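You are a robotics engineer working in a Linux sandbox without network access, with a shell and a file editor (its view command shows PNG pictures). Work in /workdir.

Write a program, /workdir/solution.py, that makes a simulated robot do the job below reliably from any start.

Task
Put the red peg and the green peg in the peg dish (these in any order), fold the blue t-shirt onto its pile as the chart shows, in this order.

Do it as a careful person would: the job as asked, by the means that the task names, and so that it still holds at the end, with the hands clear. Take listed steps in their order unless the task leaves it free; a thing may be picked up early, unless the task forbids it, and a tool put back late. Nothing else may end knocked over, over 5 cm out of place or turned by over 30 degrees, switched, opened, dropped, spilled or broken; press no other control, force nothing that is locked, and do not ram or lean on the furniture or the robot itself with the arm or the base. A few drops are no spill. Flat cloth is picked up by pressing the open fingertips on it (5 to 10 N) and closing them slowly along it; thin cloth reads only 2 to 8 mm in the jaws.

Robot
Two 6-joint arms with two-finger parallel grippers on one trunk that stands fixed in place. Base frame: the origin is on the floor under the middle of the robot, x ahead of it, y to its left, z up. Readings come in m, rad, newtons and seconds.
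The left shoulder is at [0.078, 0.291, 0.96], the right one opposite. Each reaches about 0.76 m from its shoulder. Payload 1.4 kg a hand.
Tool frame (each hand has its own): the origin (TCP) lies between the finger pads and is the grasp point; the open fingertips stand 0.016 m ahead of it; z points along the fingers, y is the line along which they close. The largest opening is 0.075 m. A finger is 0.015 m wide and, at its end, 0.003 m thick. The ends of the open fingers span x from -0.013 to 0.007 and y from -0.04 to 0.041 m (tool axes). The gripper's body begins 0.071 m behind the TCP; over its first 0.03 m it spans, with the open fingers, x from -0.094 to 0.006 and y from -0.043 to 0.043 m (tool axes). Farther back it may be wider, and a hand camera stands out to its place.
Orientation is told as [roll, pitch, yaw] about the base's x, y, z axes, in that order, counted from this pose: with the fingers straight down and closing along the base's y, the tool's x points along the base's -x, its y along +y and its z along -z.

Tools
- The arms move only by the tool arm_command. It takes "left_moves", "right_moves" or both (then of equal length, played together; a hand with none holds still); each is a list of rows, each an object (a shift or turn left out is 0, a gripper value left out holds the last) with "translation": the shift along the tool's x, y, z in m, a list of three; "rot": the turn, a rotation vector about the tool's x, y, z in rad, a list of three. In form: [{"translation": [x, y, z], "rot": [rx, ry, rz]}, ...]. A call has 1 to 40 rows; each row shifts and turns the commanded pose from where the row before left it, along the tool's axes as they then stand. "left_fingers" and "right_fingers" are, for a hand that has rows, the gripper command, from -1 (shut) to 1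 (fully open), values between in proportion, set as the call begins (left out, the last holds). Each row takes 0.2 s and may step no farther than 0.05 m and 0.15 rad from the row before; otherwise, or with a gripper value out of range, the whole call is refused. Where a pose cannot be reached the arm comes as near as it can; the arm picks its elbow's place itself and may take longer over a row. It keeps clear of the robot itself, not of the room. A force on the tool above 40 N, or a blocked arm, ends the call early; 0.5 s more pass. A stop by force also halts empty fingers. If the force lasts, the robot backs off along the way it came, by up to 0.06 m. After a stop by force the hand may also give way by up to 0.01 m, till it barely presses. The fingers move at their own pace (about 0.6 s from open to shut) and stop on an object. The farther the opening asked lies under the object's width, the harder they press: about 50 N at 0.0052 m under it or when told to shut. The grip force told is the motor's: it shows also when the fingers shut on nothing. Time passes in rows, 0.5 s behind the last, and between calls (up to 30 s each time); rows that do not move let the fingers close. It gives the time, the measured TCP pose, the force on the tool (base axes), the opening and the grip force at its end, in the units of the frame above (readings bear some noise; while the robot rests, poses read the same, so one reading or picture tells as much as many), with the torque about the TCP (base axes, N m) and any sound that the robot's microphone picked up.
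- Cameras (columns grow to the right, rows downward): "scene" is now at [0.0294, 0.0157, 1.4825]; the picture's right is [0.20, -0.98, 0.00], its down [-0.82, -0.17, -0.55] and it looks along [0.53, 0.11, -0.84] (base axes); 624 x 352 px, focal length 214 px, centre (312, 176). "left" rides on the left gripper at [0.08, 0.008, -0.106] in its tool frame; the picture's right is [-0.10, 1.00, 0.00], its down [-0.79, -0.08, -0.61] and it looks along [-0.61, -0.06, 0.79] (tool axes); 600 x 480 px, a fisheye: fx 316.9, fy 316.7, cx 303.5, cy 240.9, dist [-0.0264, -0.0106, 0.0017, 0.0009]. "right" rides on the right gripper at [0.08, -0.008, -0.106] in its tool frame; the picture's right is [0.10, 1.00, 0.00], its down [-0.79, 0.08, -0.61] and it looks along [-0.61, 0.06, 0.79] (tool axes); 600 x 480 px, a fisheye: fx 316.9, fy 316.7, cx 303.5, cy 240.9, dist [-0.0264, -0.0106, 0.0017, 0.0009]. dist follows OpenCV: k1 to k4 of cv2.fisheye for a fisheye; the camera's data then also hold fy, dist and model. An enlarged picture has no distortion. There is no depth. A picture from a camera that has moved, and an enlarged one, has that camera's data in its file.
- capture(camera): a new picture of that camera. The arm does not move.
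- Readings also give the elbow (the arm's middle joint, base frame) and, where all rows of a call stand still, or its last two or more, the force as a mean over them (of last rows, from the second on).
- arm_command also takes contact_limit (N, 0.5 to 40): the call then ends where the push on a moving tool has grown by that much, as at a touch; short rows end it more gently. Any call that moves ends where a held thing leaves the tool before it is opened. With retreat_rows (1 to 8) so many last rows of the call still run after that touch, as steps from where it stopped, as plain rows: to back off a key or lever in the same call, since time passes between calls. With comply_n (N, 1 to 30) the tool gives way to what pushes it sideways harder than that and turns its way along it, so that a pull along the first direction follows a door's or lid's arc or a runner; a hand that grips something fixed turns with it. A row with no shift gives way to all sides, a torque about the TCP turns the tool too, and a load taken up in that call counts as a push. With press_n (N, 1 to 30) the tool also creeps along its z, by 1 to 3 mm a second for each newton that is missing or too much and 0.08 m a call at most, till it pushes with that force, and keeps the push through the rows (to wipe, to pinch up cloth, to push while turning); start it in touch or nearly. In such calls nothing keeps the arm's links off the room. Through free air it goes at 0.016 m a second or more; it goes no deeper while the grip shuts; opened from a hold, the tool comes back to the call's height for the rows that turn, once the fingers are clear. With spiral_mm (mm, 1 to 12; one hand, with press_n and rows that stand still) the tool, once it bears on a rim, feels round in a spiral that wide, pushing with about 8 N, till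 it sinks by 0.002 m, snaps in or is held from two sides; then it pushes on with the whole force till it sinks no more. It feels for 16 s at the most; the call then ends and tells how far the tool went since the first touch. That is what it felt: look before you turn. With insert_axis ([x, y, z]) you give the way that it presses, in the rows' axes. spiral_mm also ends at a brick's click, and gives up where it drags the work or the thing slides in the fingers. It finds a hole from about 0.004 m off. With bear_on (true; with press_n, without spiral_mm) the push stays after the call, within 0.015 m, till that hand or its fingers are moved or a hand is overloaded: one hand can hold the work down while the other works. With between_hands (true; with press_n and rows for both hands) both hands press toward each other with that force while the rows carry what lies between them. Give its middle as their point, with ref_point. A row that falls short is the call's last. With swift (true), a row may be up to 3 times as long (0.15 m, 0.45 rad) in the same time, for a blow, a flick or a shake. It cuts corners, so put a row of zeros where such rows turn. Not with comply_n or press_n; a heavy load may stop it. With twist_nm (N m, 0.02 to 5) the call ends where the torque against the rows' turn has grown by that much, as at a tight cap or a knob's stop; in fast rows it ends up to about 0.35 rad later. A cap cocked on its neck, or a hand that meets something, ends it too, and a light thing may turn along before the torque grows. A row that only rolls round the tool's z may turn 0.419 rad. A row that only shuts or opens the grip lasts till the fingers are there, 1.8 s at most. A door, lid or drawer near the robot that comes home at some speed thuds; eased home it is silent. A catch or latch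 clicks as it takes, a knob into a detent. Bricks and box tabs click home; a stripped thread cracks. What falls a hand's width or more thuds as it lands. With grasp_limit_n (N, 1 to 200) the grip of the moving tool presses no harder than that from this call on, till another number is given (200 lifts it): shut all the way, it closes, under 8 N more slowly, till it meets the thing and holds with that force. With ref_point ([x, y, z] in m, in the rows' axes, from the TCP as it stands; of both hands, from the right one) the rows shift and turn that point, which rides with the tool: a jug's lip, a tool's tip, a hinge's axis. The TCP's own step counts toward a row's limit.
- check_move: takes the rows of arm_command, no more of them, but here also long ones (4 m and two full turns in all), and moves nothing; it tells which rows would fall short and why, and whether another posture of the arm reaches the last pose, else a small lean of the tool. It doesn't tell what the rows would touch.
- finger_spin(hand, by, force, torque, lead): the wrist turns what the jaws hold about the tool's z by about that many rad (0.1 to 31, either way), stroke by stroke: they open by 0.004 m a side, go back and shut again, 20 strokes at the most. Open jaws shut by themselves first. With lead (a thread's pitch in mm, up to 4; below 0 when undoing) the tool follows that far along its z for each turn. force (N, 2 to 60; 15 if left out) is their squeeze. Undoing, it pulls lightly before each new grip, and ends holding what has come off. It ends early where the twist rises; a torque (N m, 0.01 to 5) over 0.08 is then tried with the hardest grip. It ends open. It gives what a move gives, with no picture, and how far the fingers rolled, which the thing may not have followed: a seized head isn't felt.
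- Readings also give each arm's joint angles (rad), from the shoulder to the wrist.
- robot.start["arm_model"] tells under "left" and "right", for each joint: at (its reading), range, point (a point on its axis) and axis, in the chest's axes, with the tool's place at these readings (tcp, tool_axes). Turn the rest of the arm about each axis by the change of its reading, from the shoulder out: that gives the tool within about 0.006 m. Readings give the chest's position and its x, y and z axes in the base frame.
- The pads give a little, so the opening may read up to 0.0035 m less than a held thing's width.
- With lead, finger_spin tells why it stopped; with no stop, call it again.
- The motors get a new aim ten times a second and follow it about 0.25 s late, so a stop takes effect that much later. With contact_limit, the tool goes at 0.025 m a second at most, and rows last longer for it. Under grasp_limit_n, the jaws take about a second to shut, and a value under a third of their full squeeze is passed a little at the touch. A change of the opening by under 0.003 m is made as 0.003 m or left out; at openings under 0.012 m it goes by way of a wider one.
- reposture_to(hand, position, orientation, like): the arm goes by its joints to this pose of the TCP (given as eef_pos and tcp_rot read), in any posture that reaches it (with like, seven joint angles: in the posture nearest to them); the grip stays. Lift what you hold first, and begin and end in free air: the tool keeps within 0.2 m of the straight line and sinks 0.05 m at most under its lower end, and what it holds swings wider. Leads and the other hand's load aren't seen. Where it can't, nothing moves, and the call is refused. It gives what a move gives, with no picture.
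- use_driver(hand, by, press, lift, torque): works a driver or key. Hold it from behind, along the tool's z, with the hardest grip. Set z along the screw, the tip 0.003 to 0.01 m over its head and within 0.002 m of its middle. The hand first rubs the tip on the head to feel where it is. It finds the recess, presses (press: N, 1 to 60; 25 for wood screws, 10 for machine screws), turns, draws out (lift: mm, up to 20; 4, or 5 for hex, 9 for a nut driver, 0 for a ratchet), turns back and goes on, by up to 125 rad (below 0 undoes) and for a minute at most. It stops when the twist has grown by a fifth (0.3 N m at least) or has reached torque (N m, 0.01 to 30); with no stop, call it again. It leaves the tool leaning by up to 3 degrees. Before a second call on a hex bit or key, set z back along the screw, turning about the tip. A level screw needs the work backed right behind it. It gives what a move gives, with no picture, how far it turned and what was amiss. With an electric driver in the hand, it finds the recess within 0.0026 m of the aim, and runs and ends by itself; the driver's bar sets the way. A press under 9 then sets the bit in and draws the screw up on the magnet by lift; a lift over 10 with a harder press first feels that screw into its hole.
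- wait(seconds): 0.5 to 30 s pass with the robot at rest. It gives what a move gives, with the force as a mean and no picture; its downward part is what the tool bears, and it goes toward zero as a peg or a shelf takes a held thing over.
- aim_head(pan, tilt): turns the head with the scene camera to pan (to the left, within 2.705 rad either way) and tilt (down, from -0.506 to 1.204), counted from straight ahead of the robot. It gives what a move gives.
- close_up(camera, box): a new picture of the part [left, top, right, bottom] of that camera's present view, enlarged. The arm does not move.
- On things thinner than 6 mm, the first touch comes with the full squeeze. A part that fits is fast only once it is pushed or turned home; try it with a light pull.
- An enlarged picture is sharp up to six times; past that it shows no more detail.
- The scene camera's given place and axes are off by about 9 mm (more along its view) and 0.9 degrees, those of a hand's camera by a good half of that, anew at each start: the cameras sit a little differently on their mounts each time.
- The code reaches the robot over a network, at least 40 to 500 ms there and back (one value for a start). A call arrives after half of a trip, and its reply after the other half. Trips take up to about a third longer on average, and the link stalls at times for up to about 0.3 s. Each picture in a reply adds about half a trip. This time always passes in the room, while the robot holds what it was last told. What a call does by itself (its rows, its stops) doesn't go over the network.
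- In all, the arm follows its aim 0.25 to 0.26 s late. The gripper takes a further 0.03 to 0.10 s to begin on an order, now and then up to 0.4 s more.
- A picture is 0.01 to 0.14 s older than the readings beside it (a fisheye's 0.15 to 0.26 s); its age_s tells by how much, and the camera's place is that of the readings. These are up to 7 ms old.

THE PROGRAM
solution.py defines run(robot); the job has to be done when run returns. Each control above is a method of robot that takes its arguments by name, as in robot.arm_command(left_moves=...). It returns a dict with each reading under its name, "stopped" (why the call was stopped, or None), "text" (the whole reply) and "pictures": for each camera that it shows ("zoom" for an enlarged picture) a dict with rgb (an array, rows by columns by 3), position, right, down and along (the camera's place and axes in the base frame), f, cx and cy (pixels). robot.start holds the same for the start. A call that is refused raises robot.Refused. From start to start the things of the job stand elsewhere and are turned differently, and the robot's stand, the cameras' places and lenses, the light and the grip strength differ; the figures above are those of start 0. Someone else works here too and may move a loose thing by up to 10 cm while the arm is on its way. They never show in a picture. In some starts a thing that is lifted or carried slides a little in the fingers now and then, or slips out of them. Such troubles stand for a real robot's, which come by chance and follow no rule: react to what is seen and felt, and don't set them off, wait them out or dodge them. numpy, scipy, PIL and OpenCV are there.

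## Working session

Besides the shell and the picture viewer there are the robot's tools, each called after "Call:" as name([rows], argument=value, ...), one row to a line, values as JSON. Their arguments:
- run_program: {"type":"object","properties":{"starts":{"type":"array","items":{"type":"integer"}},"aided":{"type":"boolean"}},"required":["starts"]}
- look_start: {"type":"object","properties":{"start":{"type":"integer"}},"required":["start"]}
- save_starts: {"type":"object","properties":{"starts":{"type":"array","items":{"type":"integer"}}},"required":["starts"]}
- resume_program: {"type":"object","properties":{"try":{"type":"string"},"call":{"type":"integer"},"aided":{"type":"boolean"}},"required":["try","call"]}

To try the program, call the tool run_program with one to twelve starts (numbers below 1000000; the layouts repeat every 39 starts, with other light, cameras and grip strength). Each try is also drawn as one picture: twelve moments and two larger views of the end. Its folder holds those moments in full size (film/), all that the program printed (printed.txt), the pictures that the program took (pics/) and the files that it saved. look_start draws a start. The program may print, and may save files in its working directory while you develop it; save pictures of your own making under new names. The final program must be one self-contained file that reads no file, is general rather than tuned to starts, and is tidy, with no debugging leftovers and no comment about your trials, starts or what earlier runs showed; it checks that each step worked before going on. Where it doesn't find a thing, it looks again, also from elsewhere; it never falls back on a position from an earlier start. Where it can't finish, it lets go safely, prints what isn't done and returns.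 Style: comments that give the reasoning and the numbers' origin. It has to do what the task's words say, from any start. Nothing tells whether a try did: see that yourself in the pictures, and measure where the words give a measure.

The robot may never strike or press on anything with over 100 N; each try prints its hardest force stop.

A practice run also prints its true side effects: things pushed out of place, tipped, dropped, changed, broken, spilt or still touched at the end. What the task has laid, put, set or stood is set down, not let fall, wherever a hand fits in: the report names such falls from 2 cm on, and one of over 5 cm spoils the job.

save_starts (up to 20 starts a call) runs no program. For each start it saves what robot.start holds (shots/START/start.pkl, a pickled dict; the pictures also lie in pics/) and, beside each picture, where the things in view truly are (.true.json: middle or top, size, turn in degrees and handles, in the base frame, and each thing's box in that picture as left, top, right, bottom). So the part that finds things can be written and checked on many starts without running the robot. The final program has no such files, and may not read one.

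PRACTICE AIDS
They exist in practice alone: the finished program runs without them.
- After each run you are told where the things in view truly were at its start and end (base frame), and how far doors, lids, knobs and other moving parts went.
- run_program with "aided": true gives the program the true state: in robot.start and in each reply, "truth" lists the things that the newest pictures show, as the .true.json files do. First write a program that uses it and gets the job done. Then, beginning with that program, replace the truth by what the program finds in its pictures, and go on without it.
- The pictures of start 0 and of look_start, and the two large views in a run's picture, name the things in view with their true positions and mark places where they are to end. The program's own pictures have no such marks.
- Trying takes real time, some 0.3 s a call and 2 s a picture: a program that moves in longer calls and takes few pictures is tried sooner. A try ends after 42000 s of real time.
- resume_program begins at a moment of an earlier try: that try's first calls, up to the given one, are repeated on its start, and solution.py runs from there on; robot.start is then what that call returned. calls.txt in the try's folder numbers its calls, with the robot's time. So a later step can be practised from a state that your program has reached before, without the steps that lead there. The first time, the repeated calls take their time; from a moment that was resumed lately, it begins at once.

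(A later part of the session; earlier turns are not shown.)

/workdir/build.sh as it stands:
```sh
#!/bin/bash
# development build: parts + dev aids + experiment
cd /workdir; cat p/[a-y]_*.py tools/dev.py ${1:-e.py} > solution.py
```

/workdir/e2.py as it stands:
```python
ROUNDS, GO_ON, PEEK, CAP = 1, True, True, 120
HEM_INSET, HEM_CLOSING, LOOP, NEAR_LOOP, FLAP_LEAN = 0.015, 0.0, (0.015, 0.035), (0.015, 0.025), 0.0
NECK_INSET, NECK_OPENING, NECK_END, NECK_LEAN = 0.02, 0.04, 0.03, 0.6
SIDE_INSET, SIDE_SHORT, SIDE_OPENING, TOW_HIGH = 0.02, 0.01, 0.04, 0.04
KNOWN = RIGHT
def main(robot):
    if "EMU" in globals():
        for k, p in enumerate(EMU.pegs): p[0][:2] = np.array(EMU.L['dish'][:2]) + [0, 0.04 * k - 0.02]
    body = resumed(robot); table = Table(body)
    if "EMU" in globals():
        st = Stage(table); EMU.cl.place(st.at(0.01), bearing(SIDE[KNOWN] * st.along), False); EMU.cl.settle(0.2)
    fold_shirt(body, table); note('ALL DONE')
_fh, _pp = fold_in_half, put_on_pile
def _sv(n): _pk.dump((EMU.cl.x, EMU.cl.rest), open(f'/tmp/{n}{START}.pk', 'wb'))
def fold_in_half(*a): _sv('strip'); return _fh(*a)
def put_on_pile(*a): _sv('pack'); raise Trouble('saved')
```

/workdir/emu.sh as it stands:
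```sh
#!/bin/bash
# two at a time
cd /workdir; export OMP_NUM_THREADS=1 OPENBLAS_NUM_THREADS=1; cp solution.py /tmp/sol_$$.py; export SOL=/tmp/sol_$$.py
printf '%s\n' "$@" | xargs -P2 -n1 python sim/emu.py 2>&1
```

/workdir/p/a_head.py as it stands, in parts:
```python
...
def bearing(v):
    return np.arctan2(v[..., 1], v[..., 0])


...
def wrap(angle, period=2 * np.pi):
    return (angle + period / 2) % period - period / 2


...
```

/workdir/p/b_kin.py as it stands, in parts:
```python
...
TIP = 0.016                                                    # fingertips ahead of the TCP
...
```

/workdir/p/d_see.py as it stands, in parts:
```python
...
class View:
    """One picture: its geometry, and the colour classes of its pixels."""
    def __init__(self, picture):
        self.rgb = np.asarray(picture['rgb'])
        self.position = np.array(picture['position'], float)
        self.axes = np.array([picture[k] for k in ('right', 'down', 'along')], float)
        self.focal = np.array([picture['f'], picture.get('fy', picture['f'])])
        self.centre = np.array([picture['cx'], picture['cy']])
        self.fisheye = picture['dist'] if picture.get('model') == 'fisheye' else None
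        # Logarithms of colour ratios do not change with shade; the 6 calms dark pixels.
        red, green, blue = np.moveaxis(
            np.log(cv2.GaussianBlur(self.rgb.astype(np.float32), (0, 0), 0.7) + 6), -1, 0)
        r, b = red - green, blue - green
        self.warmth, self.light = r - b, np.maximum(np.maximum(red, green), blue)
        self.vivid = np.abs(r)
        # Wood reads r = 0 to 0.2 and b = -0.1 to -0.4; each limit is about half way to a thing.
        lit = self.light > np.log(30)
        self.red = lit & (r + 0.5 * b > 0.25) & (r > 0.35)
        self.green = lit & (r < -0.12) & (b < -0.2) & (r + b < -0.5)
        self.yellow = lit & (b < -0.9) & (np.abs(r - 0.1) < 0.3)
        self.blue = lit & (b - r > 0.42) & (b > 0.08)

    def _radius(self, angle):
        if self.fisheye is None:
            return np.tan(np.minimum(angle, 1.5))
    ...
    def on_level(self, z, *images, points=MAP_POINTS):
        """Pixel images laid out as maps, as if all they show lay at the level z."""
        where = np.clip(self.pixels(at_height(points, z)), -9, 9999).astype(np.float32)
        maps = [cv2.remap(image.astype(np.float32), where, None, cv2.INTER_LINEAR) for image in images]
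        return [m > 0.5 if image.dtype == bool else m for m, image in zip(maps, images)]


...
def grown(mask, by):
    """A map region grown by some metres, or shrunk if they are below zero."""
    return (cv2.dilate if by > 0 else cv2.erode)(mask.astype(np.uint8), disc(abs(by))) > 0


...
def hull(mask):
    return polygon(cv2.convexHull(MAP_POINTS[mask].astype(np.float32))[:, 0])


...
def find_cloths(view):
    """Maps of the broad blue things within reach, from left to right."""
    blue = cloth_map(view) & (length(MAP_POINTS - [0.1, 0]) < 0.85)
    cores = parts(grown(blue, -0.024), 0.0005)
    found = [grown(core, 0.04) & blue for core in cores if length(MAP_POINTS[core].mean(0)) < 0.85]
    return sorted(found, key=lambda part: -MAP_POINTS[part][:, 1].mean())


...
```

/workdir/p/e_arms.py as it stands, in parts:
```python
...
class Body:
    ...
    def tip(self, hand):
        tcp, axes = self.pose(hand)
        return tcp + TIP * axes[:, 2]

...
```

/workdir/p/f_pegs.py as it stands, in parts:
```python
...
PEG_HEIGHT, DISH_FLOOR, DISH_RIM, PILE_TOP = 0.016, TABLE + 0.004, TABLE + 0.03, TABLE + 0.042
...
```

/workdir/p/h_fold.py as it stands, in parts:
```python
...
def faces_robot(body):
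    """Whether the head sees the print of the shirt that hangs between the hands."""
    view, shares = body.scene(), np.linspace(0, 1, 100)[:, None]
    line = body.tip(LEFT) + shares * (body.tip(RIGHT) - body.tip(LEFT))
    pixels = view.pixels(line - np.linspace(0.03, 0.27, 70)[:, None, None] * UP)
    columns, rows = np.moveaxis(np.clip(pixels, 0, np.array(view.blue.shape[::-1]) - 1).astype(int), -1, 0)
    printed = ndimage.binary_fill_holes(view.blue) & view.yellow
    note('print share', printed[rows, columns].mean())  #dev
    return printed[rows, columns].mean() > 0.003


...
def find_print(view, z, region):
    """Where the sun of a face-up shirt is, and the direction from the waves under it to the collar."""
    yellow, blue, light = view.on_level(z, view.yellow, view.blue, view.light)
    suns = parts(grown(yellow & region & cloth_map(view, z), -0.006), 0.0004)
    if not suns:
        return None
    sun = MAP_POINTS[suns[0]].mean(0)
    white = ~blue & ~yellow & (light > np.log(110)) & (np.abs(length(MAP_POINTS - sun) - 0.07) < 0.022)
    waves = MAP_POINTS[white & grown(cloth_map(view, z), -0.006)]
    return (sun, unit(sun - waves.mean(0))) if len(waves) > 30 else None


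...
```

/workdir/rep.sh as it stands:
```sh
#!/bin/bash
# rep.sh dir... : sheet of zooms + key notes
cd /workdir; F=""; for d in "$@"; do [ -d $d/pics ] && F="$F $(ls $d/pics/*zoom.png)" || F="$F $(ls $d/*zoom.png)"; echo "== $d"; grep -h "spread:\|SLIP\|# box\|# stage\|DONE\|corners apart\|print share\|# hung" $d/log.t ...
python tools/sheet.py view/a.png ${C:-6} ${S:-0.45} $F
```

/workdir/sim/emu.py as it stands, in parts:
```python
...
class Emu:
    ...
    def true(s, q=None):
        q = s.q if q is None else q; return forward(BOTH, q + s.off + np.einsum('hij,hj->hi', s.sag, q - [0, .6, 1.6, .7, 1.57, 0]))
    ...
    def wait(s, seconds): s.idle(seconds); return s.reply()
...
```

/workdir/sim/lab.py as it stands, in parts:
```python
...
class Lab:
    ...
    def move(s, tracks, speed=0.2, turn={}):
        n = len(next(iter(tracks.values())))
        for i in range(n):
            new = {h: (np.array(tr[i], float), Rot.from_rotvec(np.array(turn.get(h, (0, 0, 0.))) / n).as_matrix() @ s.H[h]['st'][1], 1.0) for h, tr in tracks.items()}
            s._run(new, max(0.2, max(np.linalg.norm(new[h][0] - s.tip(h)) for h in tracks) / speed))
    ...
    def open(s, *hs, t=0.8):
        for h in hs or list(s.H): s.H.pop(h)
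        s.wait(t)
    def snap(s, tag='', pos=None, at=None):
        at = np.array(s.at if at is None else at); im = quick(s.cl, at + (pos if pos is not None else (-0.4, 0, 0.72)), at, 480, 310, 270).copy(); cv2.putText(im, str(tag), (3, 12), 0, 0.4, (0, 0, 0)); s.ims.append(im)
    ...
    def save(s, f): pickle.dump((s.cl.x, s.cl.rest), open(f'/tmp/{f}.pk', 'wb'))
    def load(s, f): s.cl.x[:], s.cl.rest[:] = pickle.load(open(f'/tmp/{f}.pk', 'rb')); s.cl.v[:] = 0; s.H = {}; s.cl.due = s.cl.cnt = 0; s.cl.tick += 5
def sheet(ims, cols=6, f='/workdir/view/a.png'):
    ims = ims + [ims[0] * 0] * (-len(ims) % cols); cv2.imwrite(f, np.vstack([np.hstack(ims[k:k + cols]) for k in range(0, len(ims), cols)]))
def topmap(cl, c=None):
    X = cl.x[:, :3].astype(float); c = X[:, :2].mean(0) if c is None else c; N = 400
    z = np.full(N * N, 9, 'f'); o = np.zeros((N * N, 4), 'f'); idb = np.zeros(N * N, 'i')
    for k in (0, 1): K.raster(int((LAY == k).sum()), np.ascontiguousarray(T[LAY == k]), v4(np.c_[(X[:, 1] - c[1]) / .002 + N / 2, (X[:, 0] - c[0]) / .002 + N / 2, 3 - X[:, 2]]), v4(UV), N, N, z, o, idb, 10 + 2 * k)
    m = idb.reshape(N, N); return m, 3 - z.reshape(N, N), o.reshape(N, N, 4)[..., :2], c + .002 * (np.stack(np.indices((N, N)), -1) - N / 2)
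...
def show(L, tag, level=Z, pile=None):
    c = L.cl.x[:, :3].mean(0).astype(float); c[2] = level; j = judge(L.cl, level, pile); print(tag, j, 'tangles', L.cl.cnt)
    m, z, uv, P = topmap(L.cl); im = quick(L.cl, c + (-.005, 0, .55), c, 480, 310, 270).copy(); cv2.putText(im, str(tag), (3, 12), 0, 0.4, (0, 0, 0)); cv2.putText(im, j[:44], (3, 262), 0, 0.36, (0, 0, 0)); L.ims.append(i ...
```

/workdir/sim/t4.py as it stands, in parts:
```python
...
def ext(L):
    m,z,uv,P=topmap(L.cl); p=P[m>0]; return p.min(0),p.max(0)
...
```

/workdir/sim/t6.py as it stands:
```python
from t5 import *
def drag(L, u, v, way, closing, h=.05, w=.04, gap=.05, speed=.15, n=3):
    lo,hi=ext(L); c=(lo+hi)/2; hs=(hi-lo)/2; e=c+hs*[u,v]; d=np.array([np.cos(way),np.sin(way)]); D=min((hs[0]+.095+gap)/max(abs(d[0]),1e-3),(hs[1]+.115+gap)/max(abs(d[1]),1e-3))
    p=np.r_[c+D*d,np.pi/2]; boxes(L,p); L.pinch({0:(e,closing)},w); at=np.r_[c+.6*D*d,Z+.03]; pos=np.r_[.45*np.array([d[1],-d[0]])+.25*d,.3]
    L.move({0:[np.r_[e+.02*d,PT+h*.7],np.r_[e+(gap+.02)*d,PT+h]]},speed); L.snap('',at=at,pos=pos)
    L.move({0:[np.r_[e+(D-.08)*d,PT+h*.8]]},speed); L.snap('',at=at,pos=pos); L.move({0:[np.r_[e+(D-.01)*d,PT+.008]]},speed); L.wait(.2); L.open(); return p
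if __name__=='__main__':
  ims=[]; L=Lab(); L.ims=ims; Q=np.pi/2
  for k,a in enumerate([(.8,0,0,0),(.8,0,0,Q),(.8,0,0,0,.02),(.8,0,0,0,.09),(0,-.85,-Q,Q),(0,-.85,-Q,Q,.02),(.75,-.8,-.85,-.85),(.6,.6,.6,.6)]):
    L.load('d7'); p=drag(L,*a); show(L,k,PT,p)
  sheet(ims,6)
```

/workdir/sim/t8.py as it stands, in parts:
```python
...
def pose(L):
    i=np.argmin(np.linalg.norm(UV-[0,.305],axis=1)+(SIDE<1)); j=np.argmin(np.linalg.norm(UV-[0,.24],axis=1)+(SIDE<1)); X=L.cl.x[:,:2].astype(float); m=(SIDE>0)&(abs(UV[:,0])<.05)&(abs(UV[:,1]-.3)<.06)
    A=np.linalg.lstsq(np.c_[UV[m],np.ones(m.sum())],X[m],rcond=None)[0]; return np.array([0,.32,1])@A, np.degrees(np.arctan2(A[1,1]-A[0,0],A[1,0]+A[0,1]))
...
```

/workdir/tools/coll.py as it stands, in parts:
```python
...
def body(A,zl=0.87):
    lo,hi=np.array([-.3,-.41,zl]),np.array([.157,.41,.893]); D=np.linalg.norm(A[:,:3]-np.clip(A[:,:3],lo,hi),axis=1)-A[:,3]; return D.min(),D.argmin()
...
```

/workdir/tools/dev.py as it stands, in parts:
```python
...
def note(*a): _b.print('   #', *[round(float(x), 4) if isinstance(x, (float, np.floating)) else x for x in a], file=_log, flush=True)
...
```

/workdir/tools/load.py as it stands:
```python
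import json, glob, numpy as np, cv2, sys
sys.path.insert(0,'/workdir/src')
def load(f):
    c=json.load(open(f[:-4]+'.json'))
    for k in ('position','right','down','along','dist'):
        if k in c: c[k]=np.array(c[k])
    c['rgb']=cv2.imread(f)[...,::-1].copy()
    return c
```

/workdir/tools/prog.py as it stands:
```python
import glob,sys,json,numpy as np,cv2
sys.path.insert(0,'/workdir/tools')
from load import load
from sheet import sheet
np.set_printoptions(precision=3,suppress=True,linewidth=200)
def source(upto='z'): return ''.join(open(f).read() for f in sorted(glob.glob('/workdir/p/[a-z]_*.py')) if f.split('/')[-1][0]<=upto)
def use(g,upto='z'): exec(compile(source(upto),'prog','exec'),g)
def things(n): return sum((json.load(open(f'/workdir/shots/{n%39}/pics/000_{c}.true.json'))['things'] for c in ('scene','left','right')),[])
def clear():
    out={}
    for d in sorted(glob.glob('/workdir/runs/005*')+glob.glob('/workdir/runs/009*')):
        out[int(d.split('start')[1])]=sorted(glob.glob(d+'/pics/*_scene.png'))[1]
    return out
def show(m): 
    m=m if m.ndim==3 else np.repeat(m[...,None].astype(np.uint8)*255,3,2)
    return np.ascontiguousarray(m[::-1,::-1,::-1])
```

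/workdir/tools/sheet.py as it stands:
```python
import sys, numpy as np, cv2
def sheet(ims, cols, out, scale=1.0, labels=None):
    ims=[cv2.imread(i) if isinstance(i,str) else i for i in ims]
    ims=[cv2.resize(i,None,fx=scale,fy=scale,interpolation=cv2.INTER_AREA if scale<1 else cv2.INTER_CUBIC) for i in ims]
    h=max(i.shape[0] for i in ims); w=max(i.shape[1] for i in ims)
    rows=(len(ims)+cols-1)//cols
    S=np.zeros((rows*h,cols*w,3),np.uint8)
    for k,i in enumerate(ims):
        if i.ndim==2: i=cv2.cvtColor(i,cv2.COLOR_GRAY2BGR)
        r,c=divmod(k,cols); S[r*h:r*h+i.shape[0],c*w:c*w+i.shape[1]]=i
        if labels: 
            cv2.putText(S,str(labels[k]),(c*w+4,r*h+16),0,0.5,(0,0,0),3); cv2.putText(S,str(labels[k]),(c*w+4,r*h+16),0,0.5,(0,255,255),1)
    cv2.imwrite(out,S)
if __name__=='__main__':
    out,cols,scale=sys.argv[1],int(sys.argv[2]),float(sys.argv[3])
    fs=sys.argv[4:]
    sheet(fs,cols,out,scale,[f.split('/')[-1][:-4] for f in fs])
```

View /workdir/view/a.png

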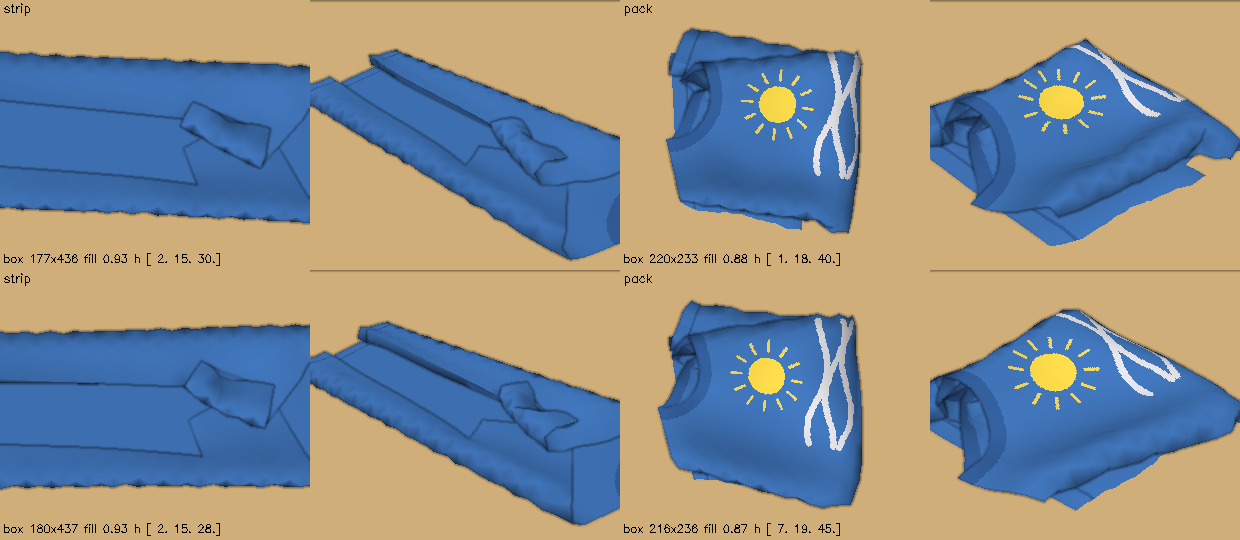

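```bash
cd /workdir && cat >> e2.py <<'E'
_lg = let_go
def let_go(body, hands, *a):
    p, R, _ = EMU.true(); note('TIPS true', *[p[h] + TIP * R[h, :, 2] for h in hands], 'read', *[body.tip(h) for h in hands], 'y', *[R[h, :, 1] for h in hands]); _lg(body, hands, *a)
_pi = pinch
def pinch(body, c, picks, *a, **k):
    r = _pi(body, c, picks, *a, **k); p, R, _ = EMU.true(); X = EMU.cl.x; note('PINCH true', *[p[h] + TIP * R[h, :, 2] for h in picks], 'map', r, 'y', *[R[h, :, 1] for h in picks], 'ext', X[:, :2].min(0), X[:, :2].max(0)); return r
E
./build.sh e2.py && TB=1 ./emu.sh 19 2; for n in 19 2; do grep "TIPS\|PINCH\|strip\|TRUE down" /tmp/emu/$n/log.txt | tail -n 5 | cut -c1-250; done
```

```text
2 t=60 awake 25 calls 60 real 15 [] pegs [20, 20] 

19 t=60 awake 25 calls 60 real 15 [] pegs [20, 20] 

   # TIPS true [0.416 0.186 0.751] [ 0.353 -0.086  0.756] read [0.413 0.185 0.755] [ 0.361 -0.09   0.756] y [ 0.999 -0.046 -0.005] [-0.204  0.979  0.018]
   # strip 0.1742 0.4138 [np.float64(0.172), np.float64(0.17), np.float64(0.172), np.float64(0.172), np.float64(0.174)]
   # PINCH true [ 0.339 -0.17   0.741] map {1: array([ 0.327, -0.171])} y [0.066 0.998 0.01 ] ext [ 0.248 -0.213] [0.437 0.214]
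   # TRUE down {'own_corners': [[0.245, 0.206, 0.7], [0.422, 0.229, 0.761], [0.251, 0.062, 0.744], [0.357, 0.126, 0.749]], 'neck': [0.371, 0.195, 0.773], 'lies_open': None, 'top_z': np.float64(0.796)} tips [0.163 0.477 1.025] [0.368 0.182 0.766]
   # TIPS true [0.358 0.183 0.769] read [0.368 0.182 0.766] y [0.26  0.959 0.109]
   # TIPS true [0.403 0.191 0.756] [ 0.359 -0.087  0.758] read [0.388 0.192 0.755] [ 0.355 -0.084  0.76 ] y [0.991 0.123 0.06 ] [-0.104  0.994 -0.019]
   # strip 0.1764 0.4137 [np.float64(0.172), np.float64(0.172), np.float64(0.172), np.float64(0.178), np.float64(0.178)]
   # PINCH true [ 0.355 -0.17   0.741] map {1: array([ 0.35 , -0.187])} y [-0.027  1.    -0.013] ext [ 0.256 -0.211] [0.437 0.214]
   # TRUE down {'own_corners': [[0.254, 0.191, 0.687], [0.427, 0.231, 0.756], [0.287, 0.051, 0.754], [0.353, 0.1, 0.747]], 'neck': [0.368, 0.209, 0.781], 'lies_open': None, 'top_z': np.float64(0.802)} tips [0.163 0.474 1.024] [0.352 0.195 0.776]
   # TIPS true [0.361 0.197 0.78 ] read [0.352 0.195 0.776] y [-0.064  0.997 -0.038]
```

```bash
cd /workdir/sim && cat > t9.py <<'E'
from t8 import *
def half(L, inset=.02, w=.04, h=.075, end=.03, lean=.6, speed=.2, film=False, zend=.035, closing=np.pi/2):
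    X=L.cl.x[:,:3].astype(float); m,z,uv,P=topmap(L.cl); p=P[m>0]; cx=np.percentile(p[:,0],[2,98]).mean(); y0=p[abs(p[:,0]-cx)<.003,1].min(); y1=np.percentile(p[:,1],99.7)
    s=np.array([cx,y0+inset]); e=np.array([cx,y1-end]); L.pinch({0:(s,closing)},w)
    for sh,lo,hi in ((0.04, 0, 0.5), (0.16, 0, 0.9), (0.4, 0, 1), (0.55,0.1,1), (0.7, 0.3, 0.95), (0.92, 0.7, 0.5), (1, 1, 0)):
        L.move({0:[np.r_[s+sh*(e-s),Z+lo*(zend-.005)+hi*h+.005]]},speed,{0:(-lean/7,0,0)})
        if film and sh in(.16,.4,.7): L.snap('',at=(cx,0,Z),pos=(-.4,.25,.35))
    L.wait(.3); L.open()
if __name__=='__main__':
  L=Lab()
  for n,kw in [(19,{}),(2,{}),(19,dict(h=.14)),(19,dict(inset=.05,h=.11,end=.05))]:
    L.load(f'strip{n}'); half(L,film=1,**kw); show(L,n); L.save(f'p{n}{len(kw)}')
  sheet(L.ims,4)
E
rm -f ../view/a.png; python t9.py
```

```text
19 box 214x248 fill 0.89 h [ 4. 18. 37.] tangles 0
2 box 217x255 fill 0.84 h [ 4. 20. 41.] tangles 0
19 box 232x248 fill 0.84 h [ 5. 17. 43.] tangles 0
19 box 212x240 fill 0.84 h [ 9. 21. 39.] tangles 0
```

View /workdir/view/a.png

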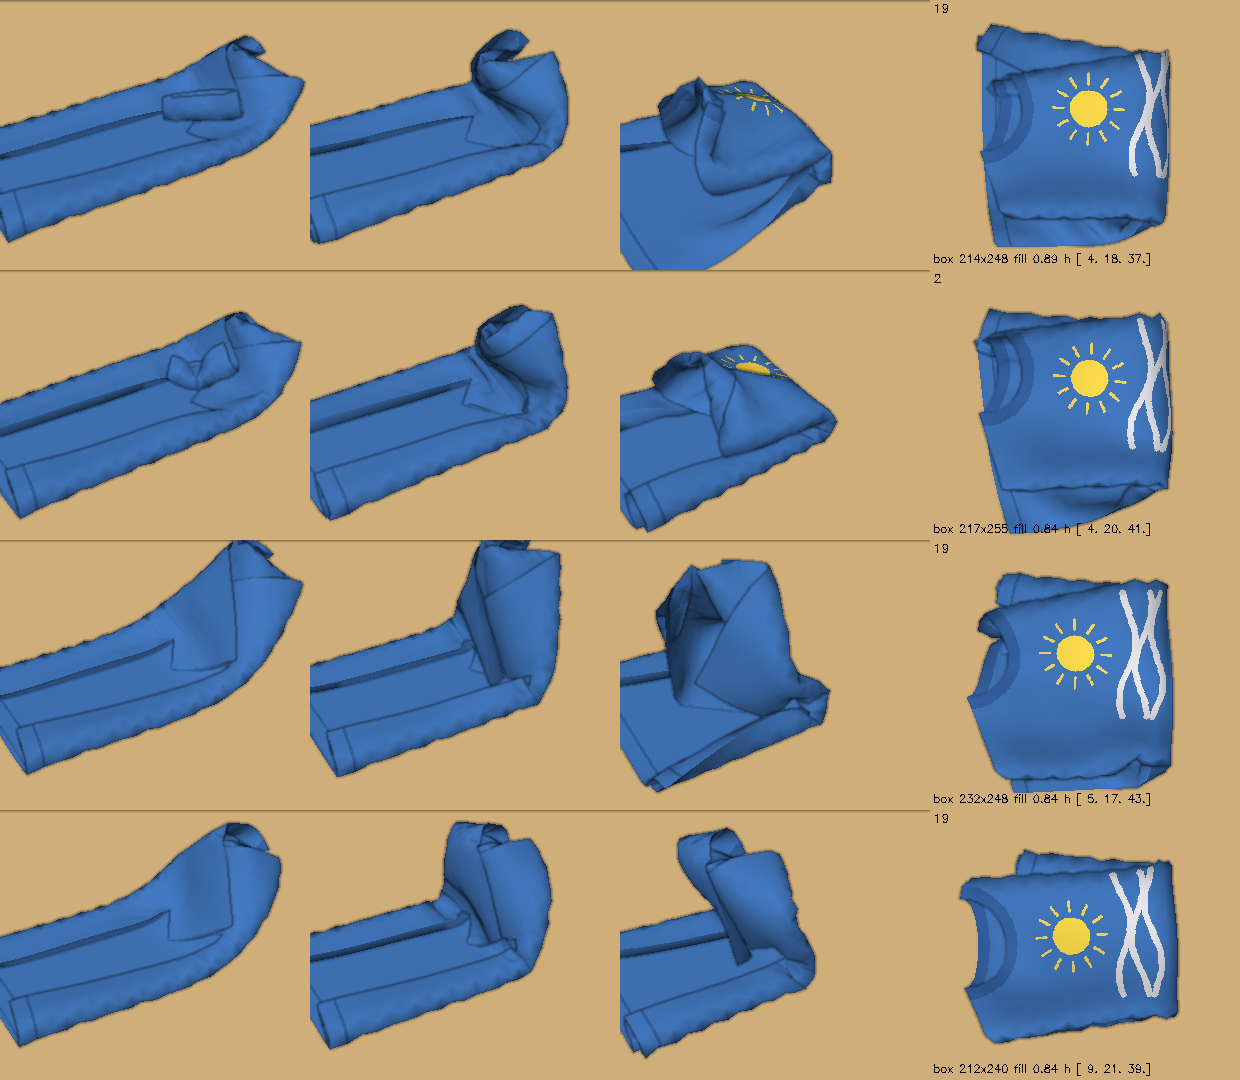

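```bash
cd /workdir && ls runs | tail -n 8; ls runs/015*/pics/*.png | xargs -n1 basename | tr '\n' ' '; ls runs/015*; rm -f view/a.png; python tools/sheet.py view/a.png 2 1.0 $(ls runs/015*/pics/*zoom.png | tail -n 4)
```

```text
012_start15
012_start19
012_start2
012_start20
012_start5
013_start2
014_start5
015_start19
143_left.png 144_right.png 146_scene.png 147_zoom.png 149_left.png 150_right.png 154_left.png 155_right.png 159_zoom.png 160_scene.png 162_zoom.png 171_zoom.png 172_left.png 173_right.png 177_left.png 178_right.png 180_zoom.png 183_left.png 184_right.png 189_left.png 190_right.png 194_zoom.png 195_left.png 196_right.png 201_zoom.png 205_left.png 206_right.png 214_left.png 215_right.png 218_left.png 219_right.png calls.txt
film
film.png
log.txt
pics
printed.txt
solution.py
```

View /workdir/view/a.png

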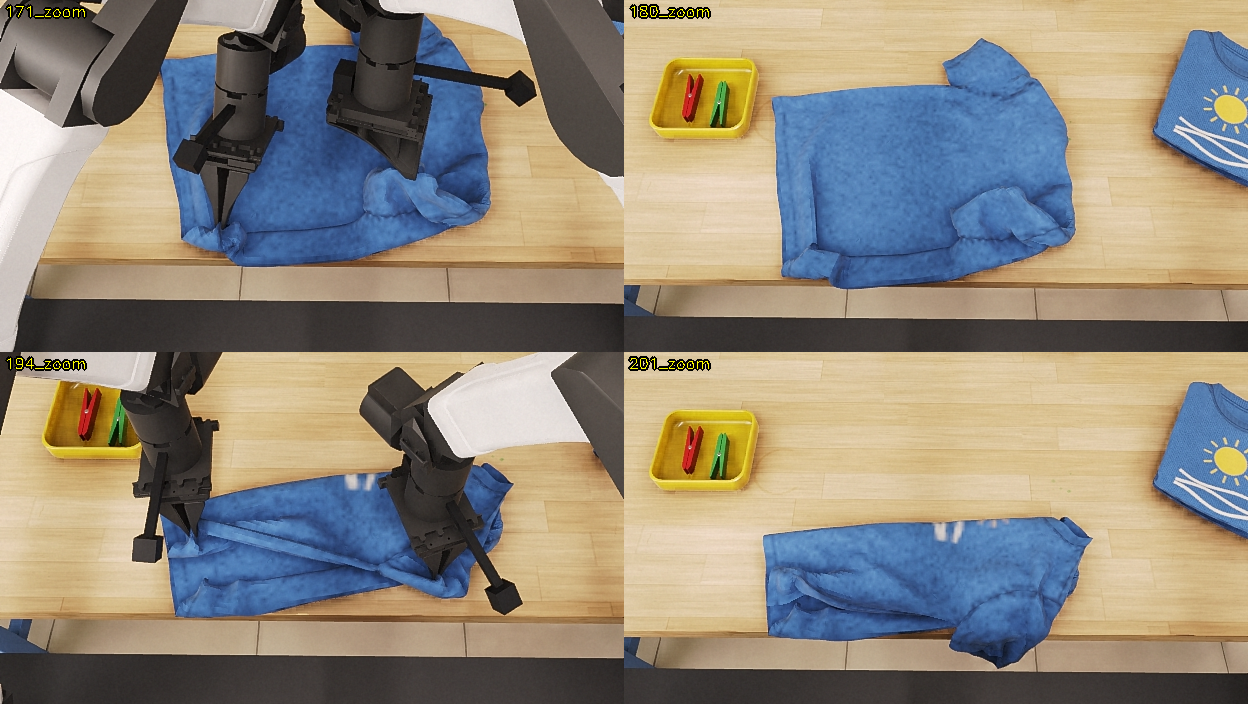

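```bash
cd /workdir/sim && cat t4.py | head -12; cat > t10.py <<'E'
from t8 import *
def hd(a): return np.array([np.cos(a),np.sin(a)])
def pivot(L, side, ang, back, h, w=.04, inset=.02, shift=0.):
    lo,hi=ext(L); c=(lo+hi)/2; d=hd(side); e=c+d*(abs((hi-lo)@d)/2-inset); L.pinch({0:(e,side)},w); piv=e-back*d; L.move({0:[np.r_[e,Z+h]]},.15)
    L.move({0:[np.r_[piv+back*hd(side+f*ang)+shift*f*hd(side+f*ang/2),Z+h] for f in np.linspace(0,1,9)[1:]]},.15,{0:(0,0,ang)}); L.wait(.2)
    g=L.tip(0)[:2]; L.move({0:[np.r_[g,Z+.008]]},.15); L.open(); p,a=pose(L); print('angle',round(a),'want',90+np.degrees(ang),end=' ')
if __name__=='__main__':
  ims=[]; L=Lab(); L.ims=ims; Q=np.pi/2; L.load('d7'); show(L,'start')
  for k,a in enumerate([(-Q,-Q,.15,.03),(-Q,-Q,.19,.03),(-Q,-Q,.19,.06),(-Q,-Q,.17,.03,.04,.02,.15),(-Q,Q,.17,.03),(Q,-Q,.15,.03,.04,.04),(Q,-Q,.17,.06,.04,.04),(Q,-Q,.17,.03,.04,.04,.15),(Q,Q,.17,.03,.04,.04),(0,-Q,.15,.03),(0,-Q,.15,.03,.04,.02,.15)]):
    L.load('d7'); pivot(L,*a); show(L,k)
  sheet(ims,6)
E
rm -f ../view/a.png; python t10.py
```

```text
from t3 import *
PILE=np.array([.5,-.42,0.]); PT=.782
def boxes(L,p=PILE): L.cl.boxes([((0.5, 0, 0.72), (3, 3, 0.04), 0),((p[0],p[1],.761),(.229,.189,.042),p[2])])
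def ext(L):
    m,z,uv,P=topmap(L.cl); p=P[m>0]; return p.min(0),p.max(0)
def t1(L, inset=.015, w=.04, closing=np.pi/2, tilt=0., drag=.03, speed=.2):
    lo,hi=ext(L); e=np.array([(lo[0]+hi[0])/2,hi[1]-inset]); L.pinch({0:(e,closing)},w); c=(X0,-.1,Z+.08)
    L.move({0:[np.r_[e+[0,-d],Z+z] for d,z in ((.01,.06),(.06,.15),(.15,.23),(.17,.3))]},speed); L.wait(.5); L.snap('',at=L.tip(0)-[0,0,.11],pos=(-.2,.45,.1))
    x1=PILE[0]-.112+inset
    L.move({0:[[PILE[0]+.112+drag,PILE[1],PT+.26]]},speed,{0:(0,0,-np.pi/2)}); L.wait(.5);  L.snap('',at=L.tip(0)-[0,0,.11],pos=(-.2,.45,.1))
    L.move({0:[[x1+o,PILE[1],PT+z] for o,z in ((.2+drag,.205),(.15,.15),(.09,.1))]},speed*.7,{0:(0,tilt/2,0)}); L.snap('',at=L.tip(0)-[-.05,0,.05],pos=(-.3,.35,.2))
    L.move({0:[[x1+o,PILE[1],PT+z] for o,z in ((.03,.05),(0,.02))]},speed*.7,{0:(0,tilt/2,0)}); L.wait(.3); L.snap('',at=(*PILE[:2],PT),pos=(-.4,.1,.3)); L.open(); L.snap('',at=(*PILE[:2],PT),pos=(-.4,.1,.3))
start box 178x240 fill 0.89 h [14. 26. 41.] tangles 0
angle 67 want 0.0 0 box 206x256 fill 0.80 h [ 9. 26. 44.] tangles 14
angle 45 want 0.0 1 box 212x256 fill 0.80 h [10. 23. 41.] tangles 5
angle 106 want 0.0 2 box 246x265 fill 0.71 h [ 6. 24. 60.] tangles 32
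angle 40 want 0.0 3 box 197x248 fill 0.82 h [10. 28. 44.] tangles 24
angle -104 want 180.0 4 box 210x252 fill 0.78 h [10. 25. 42.] tangles 7
angle 148 want 0.0 5 box 217x322 fill 0.67 h [ 2. 21. 38.] tangles 10
angle 88 want 0.0 6 box 210x358 fill 0.66 h [ 2. 24. 40.] tangles 5
angle 108 want 0.0 7 box 195x381 fill 0.65 h [14. 25. 38.] tangles 5
angle 33 want 180.0 8 box 265x300 fill 0.74 h [ 2. 19. 44.] tangles 5
angle 51 want 0.0 9 box 217x242 fill 0.79 h [13. 23. 37.] tangles 30
angle 70 want 0.0 10 box 186x236 fill 0.87 h [13. 27. 47.] tangles 33
```

View /workdir/view/a.png

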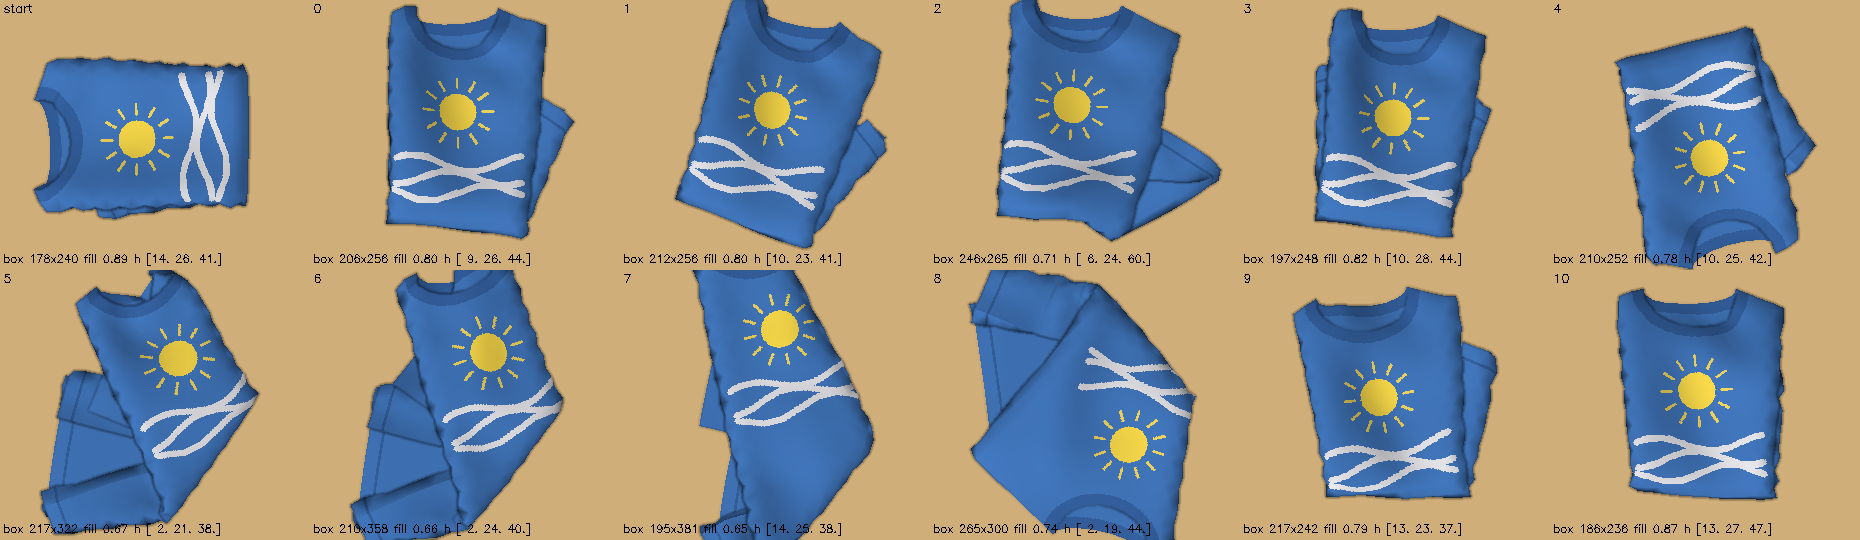

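```bash
cd /workdir && ./build.sh && TB=300 ./emu.sh 19
```

```text
19 t=95 awake 41 calls 92 real 33 [] pegs [20, 20] 
```

Call:
resume_program(try="012_start19", call=115, aided=true)

```text
start 19: the program ran to its end; ended at 193 s after 23 calls; force stops 0; side effects: none; picture: runs/016_start19/film.png
truly, at the start (base frame, m): peg middle [0.386, 0.204, 0.748], turned 125.0 degrees; peg dish top [0.48, 0.33, 0.744], turned -90.0 degrees; peg middle [0.357, -0.207, 0.748], turned -14.0 degrees; blue t-shirt middle [0.456, 0.001, 0.766], its own corners (two of the hem, then the upper outer ends) [[0.471, -0.011, 0.741], [0.458, 0.055, 0.741], [0.45, 0.096, 0.745], [0.494, -0.09, 0.741]], the middle of its top edge [0.495, 0.11, 0.741], 24% lying open; folded blue t-shirt middle [0.475, -0.41, 0.771], turned -120.0 degrees; folded blue t-shirt middle [0.479, -0.418, 0.75], turned -122.0 degrees; peg dish middle [0.48, 0.33, 0.755], turned -90.0 degrees
truly, at the end (base frame, m): peg middle [0.481, 0.352, 0.752], turned -178.0 degrees; peg dish top [0.48, 0.33, 0.744], turned -90.0 degrees; peg middle [0.471, 0.309, 0.752], turned 3.0 degrees; blue t-shirt middle [0.365, -0.002, 0.746], its own corners (two of the hem, then the upper outer ends) [[0.278, 0.192, 0.747], [0.499, 0.233, 0.743], [0.595, -0.094, 0.743], [0.269, -0.143, 0.75]], the middle of its top edge [0.366, -0.188, 0.742], 81% lying open; folded blue t-shirt middle [0.475, -0.41, 0.771], turned -120.0 degrees; folded blue t-shirt middle [0.479, -0.418, 0.75], turned -122.0 degrees
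```

```bash
cd /workdir; grep -v "lag mm\|mount" runs/016_start19/log.txt | cut -c1-230 | tail -n 75; rm -f view/a.png; C=3 S=0.7 ./rep.sh runs/016_start19 > /dev/null
```

```text
  1 t=None cpu 0.0 real 3 capture camera=left
  2 t=None cpu 0.0 real 3 capture camera=right
  3 t=169.3 cpu 0.0 real 4 aim_head pan=0.0 tilt=1.0
  4 t=None cpu 0.0 real 1 capture camera=scene
   # stage [0.38 0.  ] -0.0 cost 0.0243
  5 t=None cpu 0.5 real 3 close_up camera=scene box=[191, 141, 432, 273]
   # TRUE seen {'own_corners': [[0.491, 0.173, 0.742], [0.277, 0.215, 0.749], [0.31, -0.132, 0.745], [0.551, -0.153, 0.744]], 'neck': [0.301, -0.215, 0.742], 'lies_open': 0.74, 'top_z': 0.769} tips [0.163 0.474 1.024] [ 0.162 -0.4
   # corners apart 0.3178 area 0.1126
   # transit fault -0.0
  6 t=173.1 cpu 0.1 real 8 arm_command left_moves=9 left_fingers=0.07 right_moves=9 right_fingers=0.07 swift=True
      l p=[0.502 0.146 0.829] F=[-9.7, 2.4, -0.8] w=0.04
      r p=[ 0.525 -0.149  0.83 ] F=[-7.3, -3.2, -1.0] w=0.04
  7 t=None cpu 0.0 real 2 capture camera=left
   # shift [-0.012  0.002] misfit 0.0122
   # pinch 0 [0.492 0.146] closing 90.0 tilt 0.0
  8 t=None cpu 0.1 real 3 capture camera=right
   # shift [-0.016  0.008] misfit 0.0298
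   # pinch 1 [ 0.528 -0.16 ] closing 167.1429 tilt 0.0
   # press fault 0.0016
  9 t=176.1 cpu 0.1 real 36 arm_command left_moves=7 right_moves=7
      l p=[0.483 0.151 0.757] F=[2.6, -0.8, 9.3] w=0.04
      r p=[ 0.509 -0.15   0.757] F=[0.7, 0.3, 5.7] w=0.04
 10 t=177.4 cpu 0.0 real 52 arm_command left_moves=3 left_fingers=-1.0 right_moves=3 right_fingers=-1.0
      l p=[0.483 0.151 0.757] F=[3.2, -2.4, 8.4] w=0.003
      r p=[ 0.507 -0.149  0.757] F=[0.0, -0.3, 5.7] w=0.0026
 11 t=None cpu 0.0 real 7 capture camera=left
 12 t=None cpu 0.0 real 10 capture camera=right
   # lead fault 0.0012
 13 t=180.6 cpu 0.0 real 82 arm_command left_moves=7 right_moves=7 swift=True
      l p=[0.636 0.153 1.182] F=[-3.2, 1.1, -2.1] w=0.003
      r p=[ 0.63  -0.145  1.179] F=[0.5, 0.4, 0.0] w=0.0026
   # lead fault 0.0009
 14 t=181.8 cpu 0.0 real 19 arm_command left_moves=1 right_moves=1 swift=True
      l p=[0.638 0.167 1.162] F=[5.4, -1.7, 1.8] w=0.003
      r p=[ 0.63  -0.16   1.169] F=[-3.4, -0.4, -3.3] w=0.0026
   # spread 0.2984 gain 0.0294 of 0.04
   # lead fault 0.0009
 15 t=182.8 cpu 0.0 real 13 arm_command left_moves=1 right_moves=1 swift=True
      l p=[0.634 0.175 1.181] F=[-0.3, -2.5, -1.2] w=0.003
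      r p=[ 0.629 -0.167  1.173] F=[-3.5, 1.5, -3.8] w=0.0026
   # spread 0.3278 gain 0.0147 of 0.04
 16 t=None cpu 0.0 real 4 close_up camera=scene box=[155, 7, 463, 180]
   # TRUE hung {'own_corners': [[0.654, 0.171, 1.181], [0.655, 0.217, 0.869], [0.626, -0.048, 0.759], [0.66, -0.152, 1.166]], 'neck': [0.656, -0.172, 0.962], 'lies_open': 0.12, 'top_z': 1.191} tips [0.648 0.173 1.174] [ 0.641 -0.1
 17 t=None cpu 0.0 real 6 capture camera=scene
   # print share 0.0
   # lead fault 0.0023
 18 t=186.6 cpu 0.1 real 58 arm_command left_moves=12 right_moves=12 swift=True
      l p=[0.283 0.182 0.781] F=[1.2, -1.8, 0.2] w=0.003
      r p=[ 0.275 -0.131  0.775] F=[-2.4, -1.8, 0.6] w=0.0022
 19 t=188.0 cpu 0.0 real 31 arm_command left_moves=3 left_fingers=0.07 right_moves=3 right_fingers=0.07
      l p=[0.282 0.184 0.779] F=[-0.6, 0.6, 0.4] w=0.04
      r p=[ 0.273 -0.132  0.778] F=[-0.1, -0.9, 0.9] w=0.0403
   # lead fault 0.0051
 20 t=189.1 cpu 0.0 real 16 arm_command left_moves=2 right_moves=2
      l p=[0.285 0.184 0.828] F=[3.6, -1.6, -2.2] w=0.04
      r p=[ 0.269 -0.132  0.83 ] F=[4.7, 2.2, -1.1] w=0.0403
 21 t=None cpu 0.0 real 5 capture camera=left
 22 t=None cpu 0.0 real 8 capture camera=right
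   # transit fault -0.0
 23 t=192.5 cpu 0.0 real 5 arm_command left_moves=9 right_moves=9 swift=True
      l p=[0.161 0.468 1.043] F=[2.7, 0.3, 3.1] w=0.04
      r p=[ 0.159 -0.468  1.046] F=[0.4, -0.9, 2.4] w=0.0403
   # Traceback (most recent call last):
  File "solution.py", line 1308, in run
    try: main(Spy(robot))
         ~~~~^^^^^^^^^^^^
  File "solution.py", line 1337, in main
    fold_shirt(body, table); note('ALL DONE')
    ~~~~~~~~~~^^^^^^^^^^^^^
  File "solution.py", line 1279, in fold_shirt
    raise Trouble('the shirt is not folded')
<run_path>.Trouble: the shirt is not folded
```

View /workdir/view/a.png

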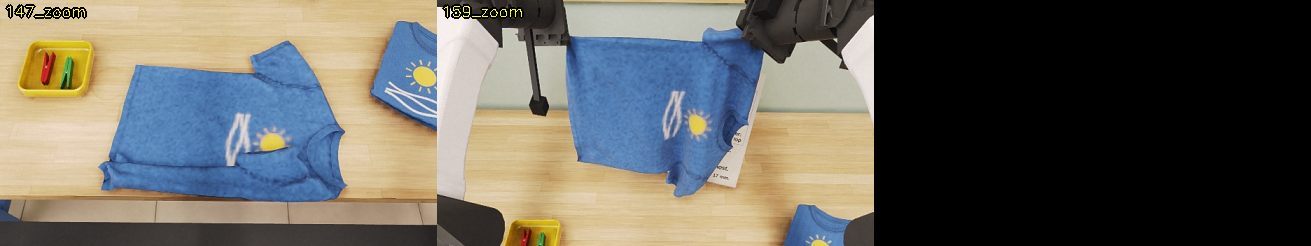

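```bash
cd /workdir && cat > /tmp/t.py <<'E'
import sys; sys.path[:0]=['/workdir/tools']
import prog, glob; from load import load; G={}; prog.use(G,'d'); globals().update(G)
from sheet import sheet
ims=[]
for f,box in (('runs/016_start19/pics/160_scene.png',(250,340,20,150)),('runs/016_start19/pics/159_zoom.png',(170,480,40,300))):
    v=View(load(f)); o=np.zeros_like(v.rgb); o[v.blue]=(255,0,0); o[v.yellow]=(0,255,255)
    x0,x1,y0,y1=box; x1=x1+30
    for im in (v.rgb[...,::-1],o): ims.append(cv2.resize(np.ascontiguousarray(im[y0:y1,x0:x1]),(330,330),interpolation=cv2.INTER_NEAREST))
    m=ndimage.binary_fill_holes(v.blue)&~v.blue; print(f,(m&v.yellow).sum(), m.sum())
    l=np.log(v.rgb.astype(float)+6); b=l[...,2]-l[...,1]; r=l[...,0]-l[...,1]; print(np.percentile(b[m],[0,1,3,10]), v.rgb[m][np.argsort(b[m])[:5]])
sheet(ims,4,'view/a.png')
E
rm -f view/a.png; python /tmp/t.py
```

```text
runs/016_start19/pics/160_scene.png 0 1362
[-0.919 -0.868 -0.838 -0.586] [[229 207  79]
 [227 206  80]
 [226 203  79]
 [227 204  80]
 [229 206  82]]
runs/016_start19/pics/159_zoom.png 156 2556
[-0.995 -0.953 -0.936 -0.817] [[225 205  72]
 [226 204  73]
 [225 204  73]
 [226 205  74]
 [227 205  74]]
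```

View /workdir/view/a.png

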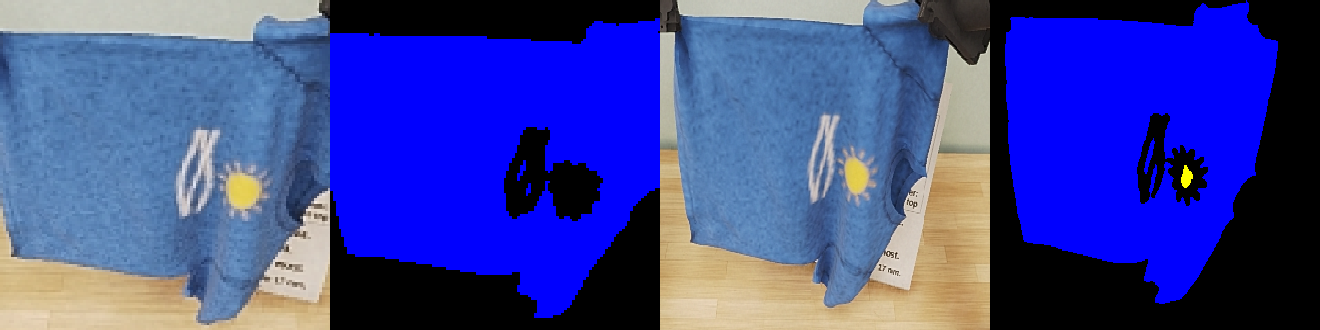

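```bash
cd /workdir && python - <<'E'
f='p/d_see.py'; s=open(f).read()
s=s.replace('''        self.blue = lit & (b - r > 0.42) & (b > 0.08)
''','''        self.blue = lit & (b - r > 0.42) & (b > 0.08)
        # The printed sun is paler than the dish, but has blue all round it.
        self.sun = ndimage.binary_fill_holes(self.blue) & (b < -0.6) & (np.abs(r - 0.1) < 0.3)
''')
open(f,'w').write(s)
f='p/h_fold.py'; s=open(f).read()
s=s.replace('''    printed = ndimage.binary_fill_holes(view.blue) & view.yellow
    note('print share', printed[rows, columns].mean())  #dev
    return printed[rows, columns].mean() > 0.003''','''    note('print share', view.sun[rows, columns].mean())  #dev
    return view.sun[rows, columns].mean() > 0.003''')
s=s.replace("view.on_level(z, view.yellow, view.blue, view.light)","view.on_level(z, view.sun, view.blue, view.light)")
open(f,'w').write(s)
E
cat > /tmp/t.py <<'E'
import sys; sys.path[:0]=['/workdir/tools']
import prog, glob; from load import load; G={}; prog.use(G,'h'); globals().update(G)
v=View(load('runs/016_start19/pics/160_scene.png')); print(v.sun.sum())
for n,f in list(prog.clear().items())[:40]:
    v=View(load(f)); c=find_cloths(v); r=find_print(v,PILE_TOP-0.003,grown(hull(c[-1]),0.04)); t=[t for t in prog.things(n) if t['name'].startswith('folded')]
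    t=max(t,key=lambda t:t['centre'][2]) if t else None
    print(n, None if r is None else ((r[0]+0.008*r[1]-t['centre'][:2])*1000).round(), None if r is None else round(np.degrees(wrap(bearing(r[1])-np.radians(t['turn_deg'] if 'turn_deg' in t else t.get('turn',0))-np.pi/2))), end=' | ')
print(t)
E
python /tmp/t.py; ./build.sh && ./emu.sh 19
```

```text
120
0 None None | 12 [-13.   5.] -82 | 16 None None | 17 None None | 21 [-2. 10.] -92 | 22 None None | 23 None None | 29 None None | 3 [-31.  -4.] -90 | 33 None None | 36 None None | 8 [-40.   6.] -76 | 1 None None | 10 None None | 14 [-10.  21.] -100 | 15 None None | 7 None None | 9 [-33.  20.] -115 | {'name': 'folded blue t-shirt', 'centre': [0.456, -0.29, 0.771], 'size': [0.189, 0.229, 0.021], 'yaw': -117.0, 'tilt': 0, 'foot_top_z': [0.761, 0.782], 'box': [435, 181, 526, 267]}
19 t=95 awake 42 calls 92 real 28 [] pegs [20, 20] 
```

```bash
cd /workdir && cat > /tmp/t.py <<'E'
import sys; sys.path[:0]=['/workdir/tools']
import prog, glob; from load import load; G={}; prog.use(G,'h'); globals().update(G)
from sheet import sheet
ims=[]
for n,f in list(prog.clear().items())[:8]:
    v=View(load(f)); t=max([t for t in prog.things(n) if t['name'].startswith('folded')],key=lambda t:t['centre'][2])
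    P=np.array(t['centre'][:2])-0.001*np.stack(np.mgrid[-160:160,-160:160],-1)
    ch=v.on_level(PILE_TOP-.003,*[v.rgb[...,k] for k in (2,1,0)],points=P); im=np.stack(ch,-1).astype(np.uint8)
    s,b=v.on_level(PILE_TOP-.003,v.sun,v.blue,points=P); im2=im.copy(); im2[s]=(0,0,255); im2[b]=(90,0,0); ims+=[im,im2]
sheet(ims,8,'view/a.png',0.55)
E
rm -f view/a.png; python /tmp/t.py
```

```text
Traceback (most recent call last):
  File "/tmp/t.py", line 6, in <module>
    v=View(load(f)); t=max([t for t in prog.things(n) if t['name'].startswith('folded')],key=lambda t:t['centre'][2])
                       ~~~^^^^^^^^^^^^^^^^^^^^^^^^^^^^^^^^^^^^^^^^^^^^^^^^^^^^^^^^^^^^^^^^^^^^^^^^^^^^^^^^^^^^^^^^^^^
ValueError: max() iterable argument is empty
```

View /workdir/view/a.png

```text
The path /workdir/view/a.png does not exist. Please provide a valid path.
```

```bash
cd /workdir && sed -i "s/v=View(load(f)); t=max(\[t for t in prog.things(n) if t\['name'\].startswith('folded')\],key=lambda t:t\['centre'\]\[2\])/v=View(load(f)); t=dict(centre=MAP_POINTS[find_cloths(v)[-1]].mean(0)*0.95)/" /tmp/t.py && python /tmp/t.py
```

```text
(no output)
```

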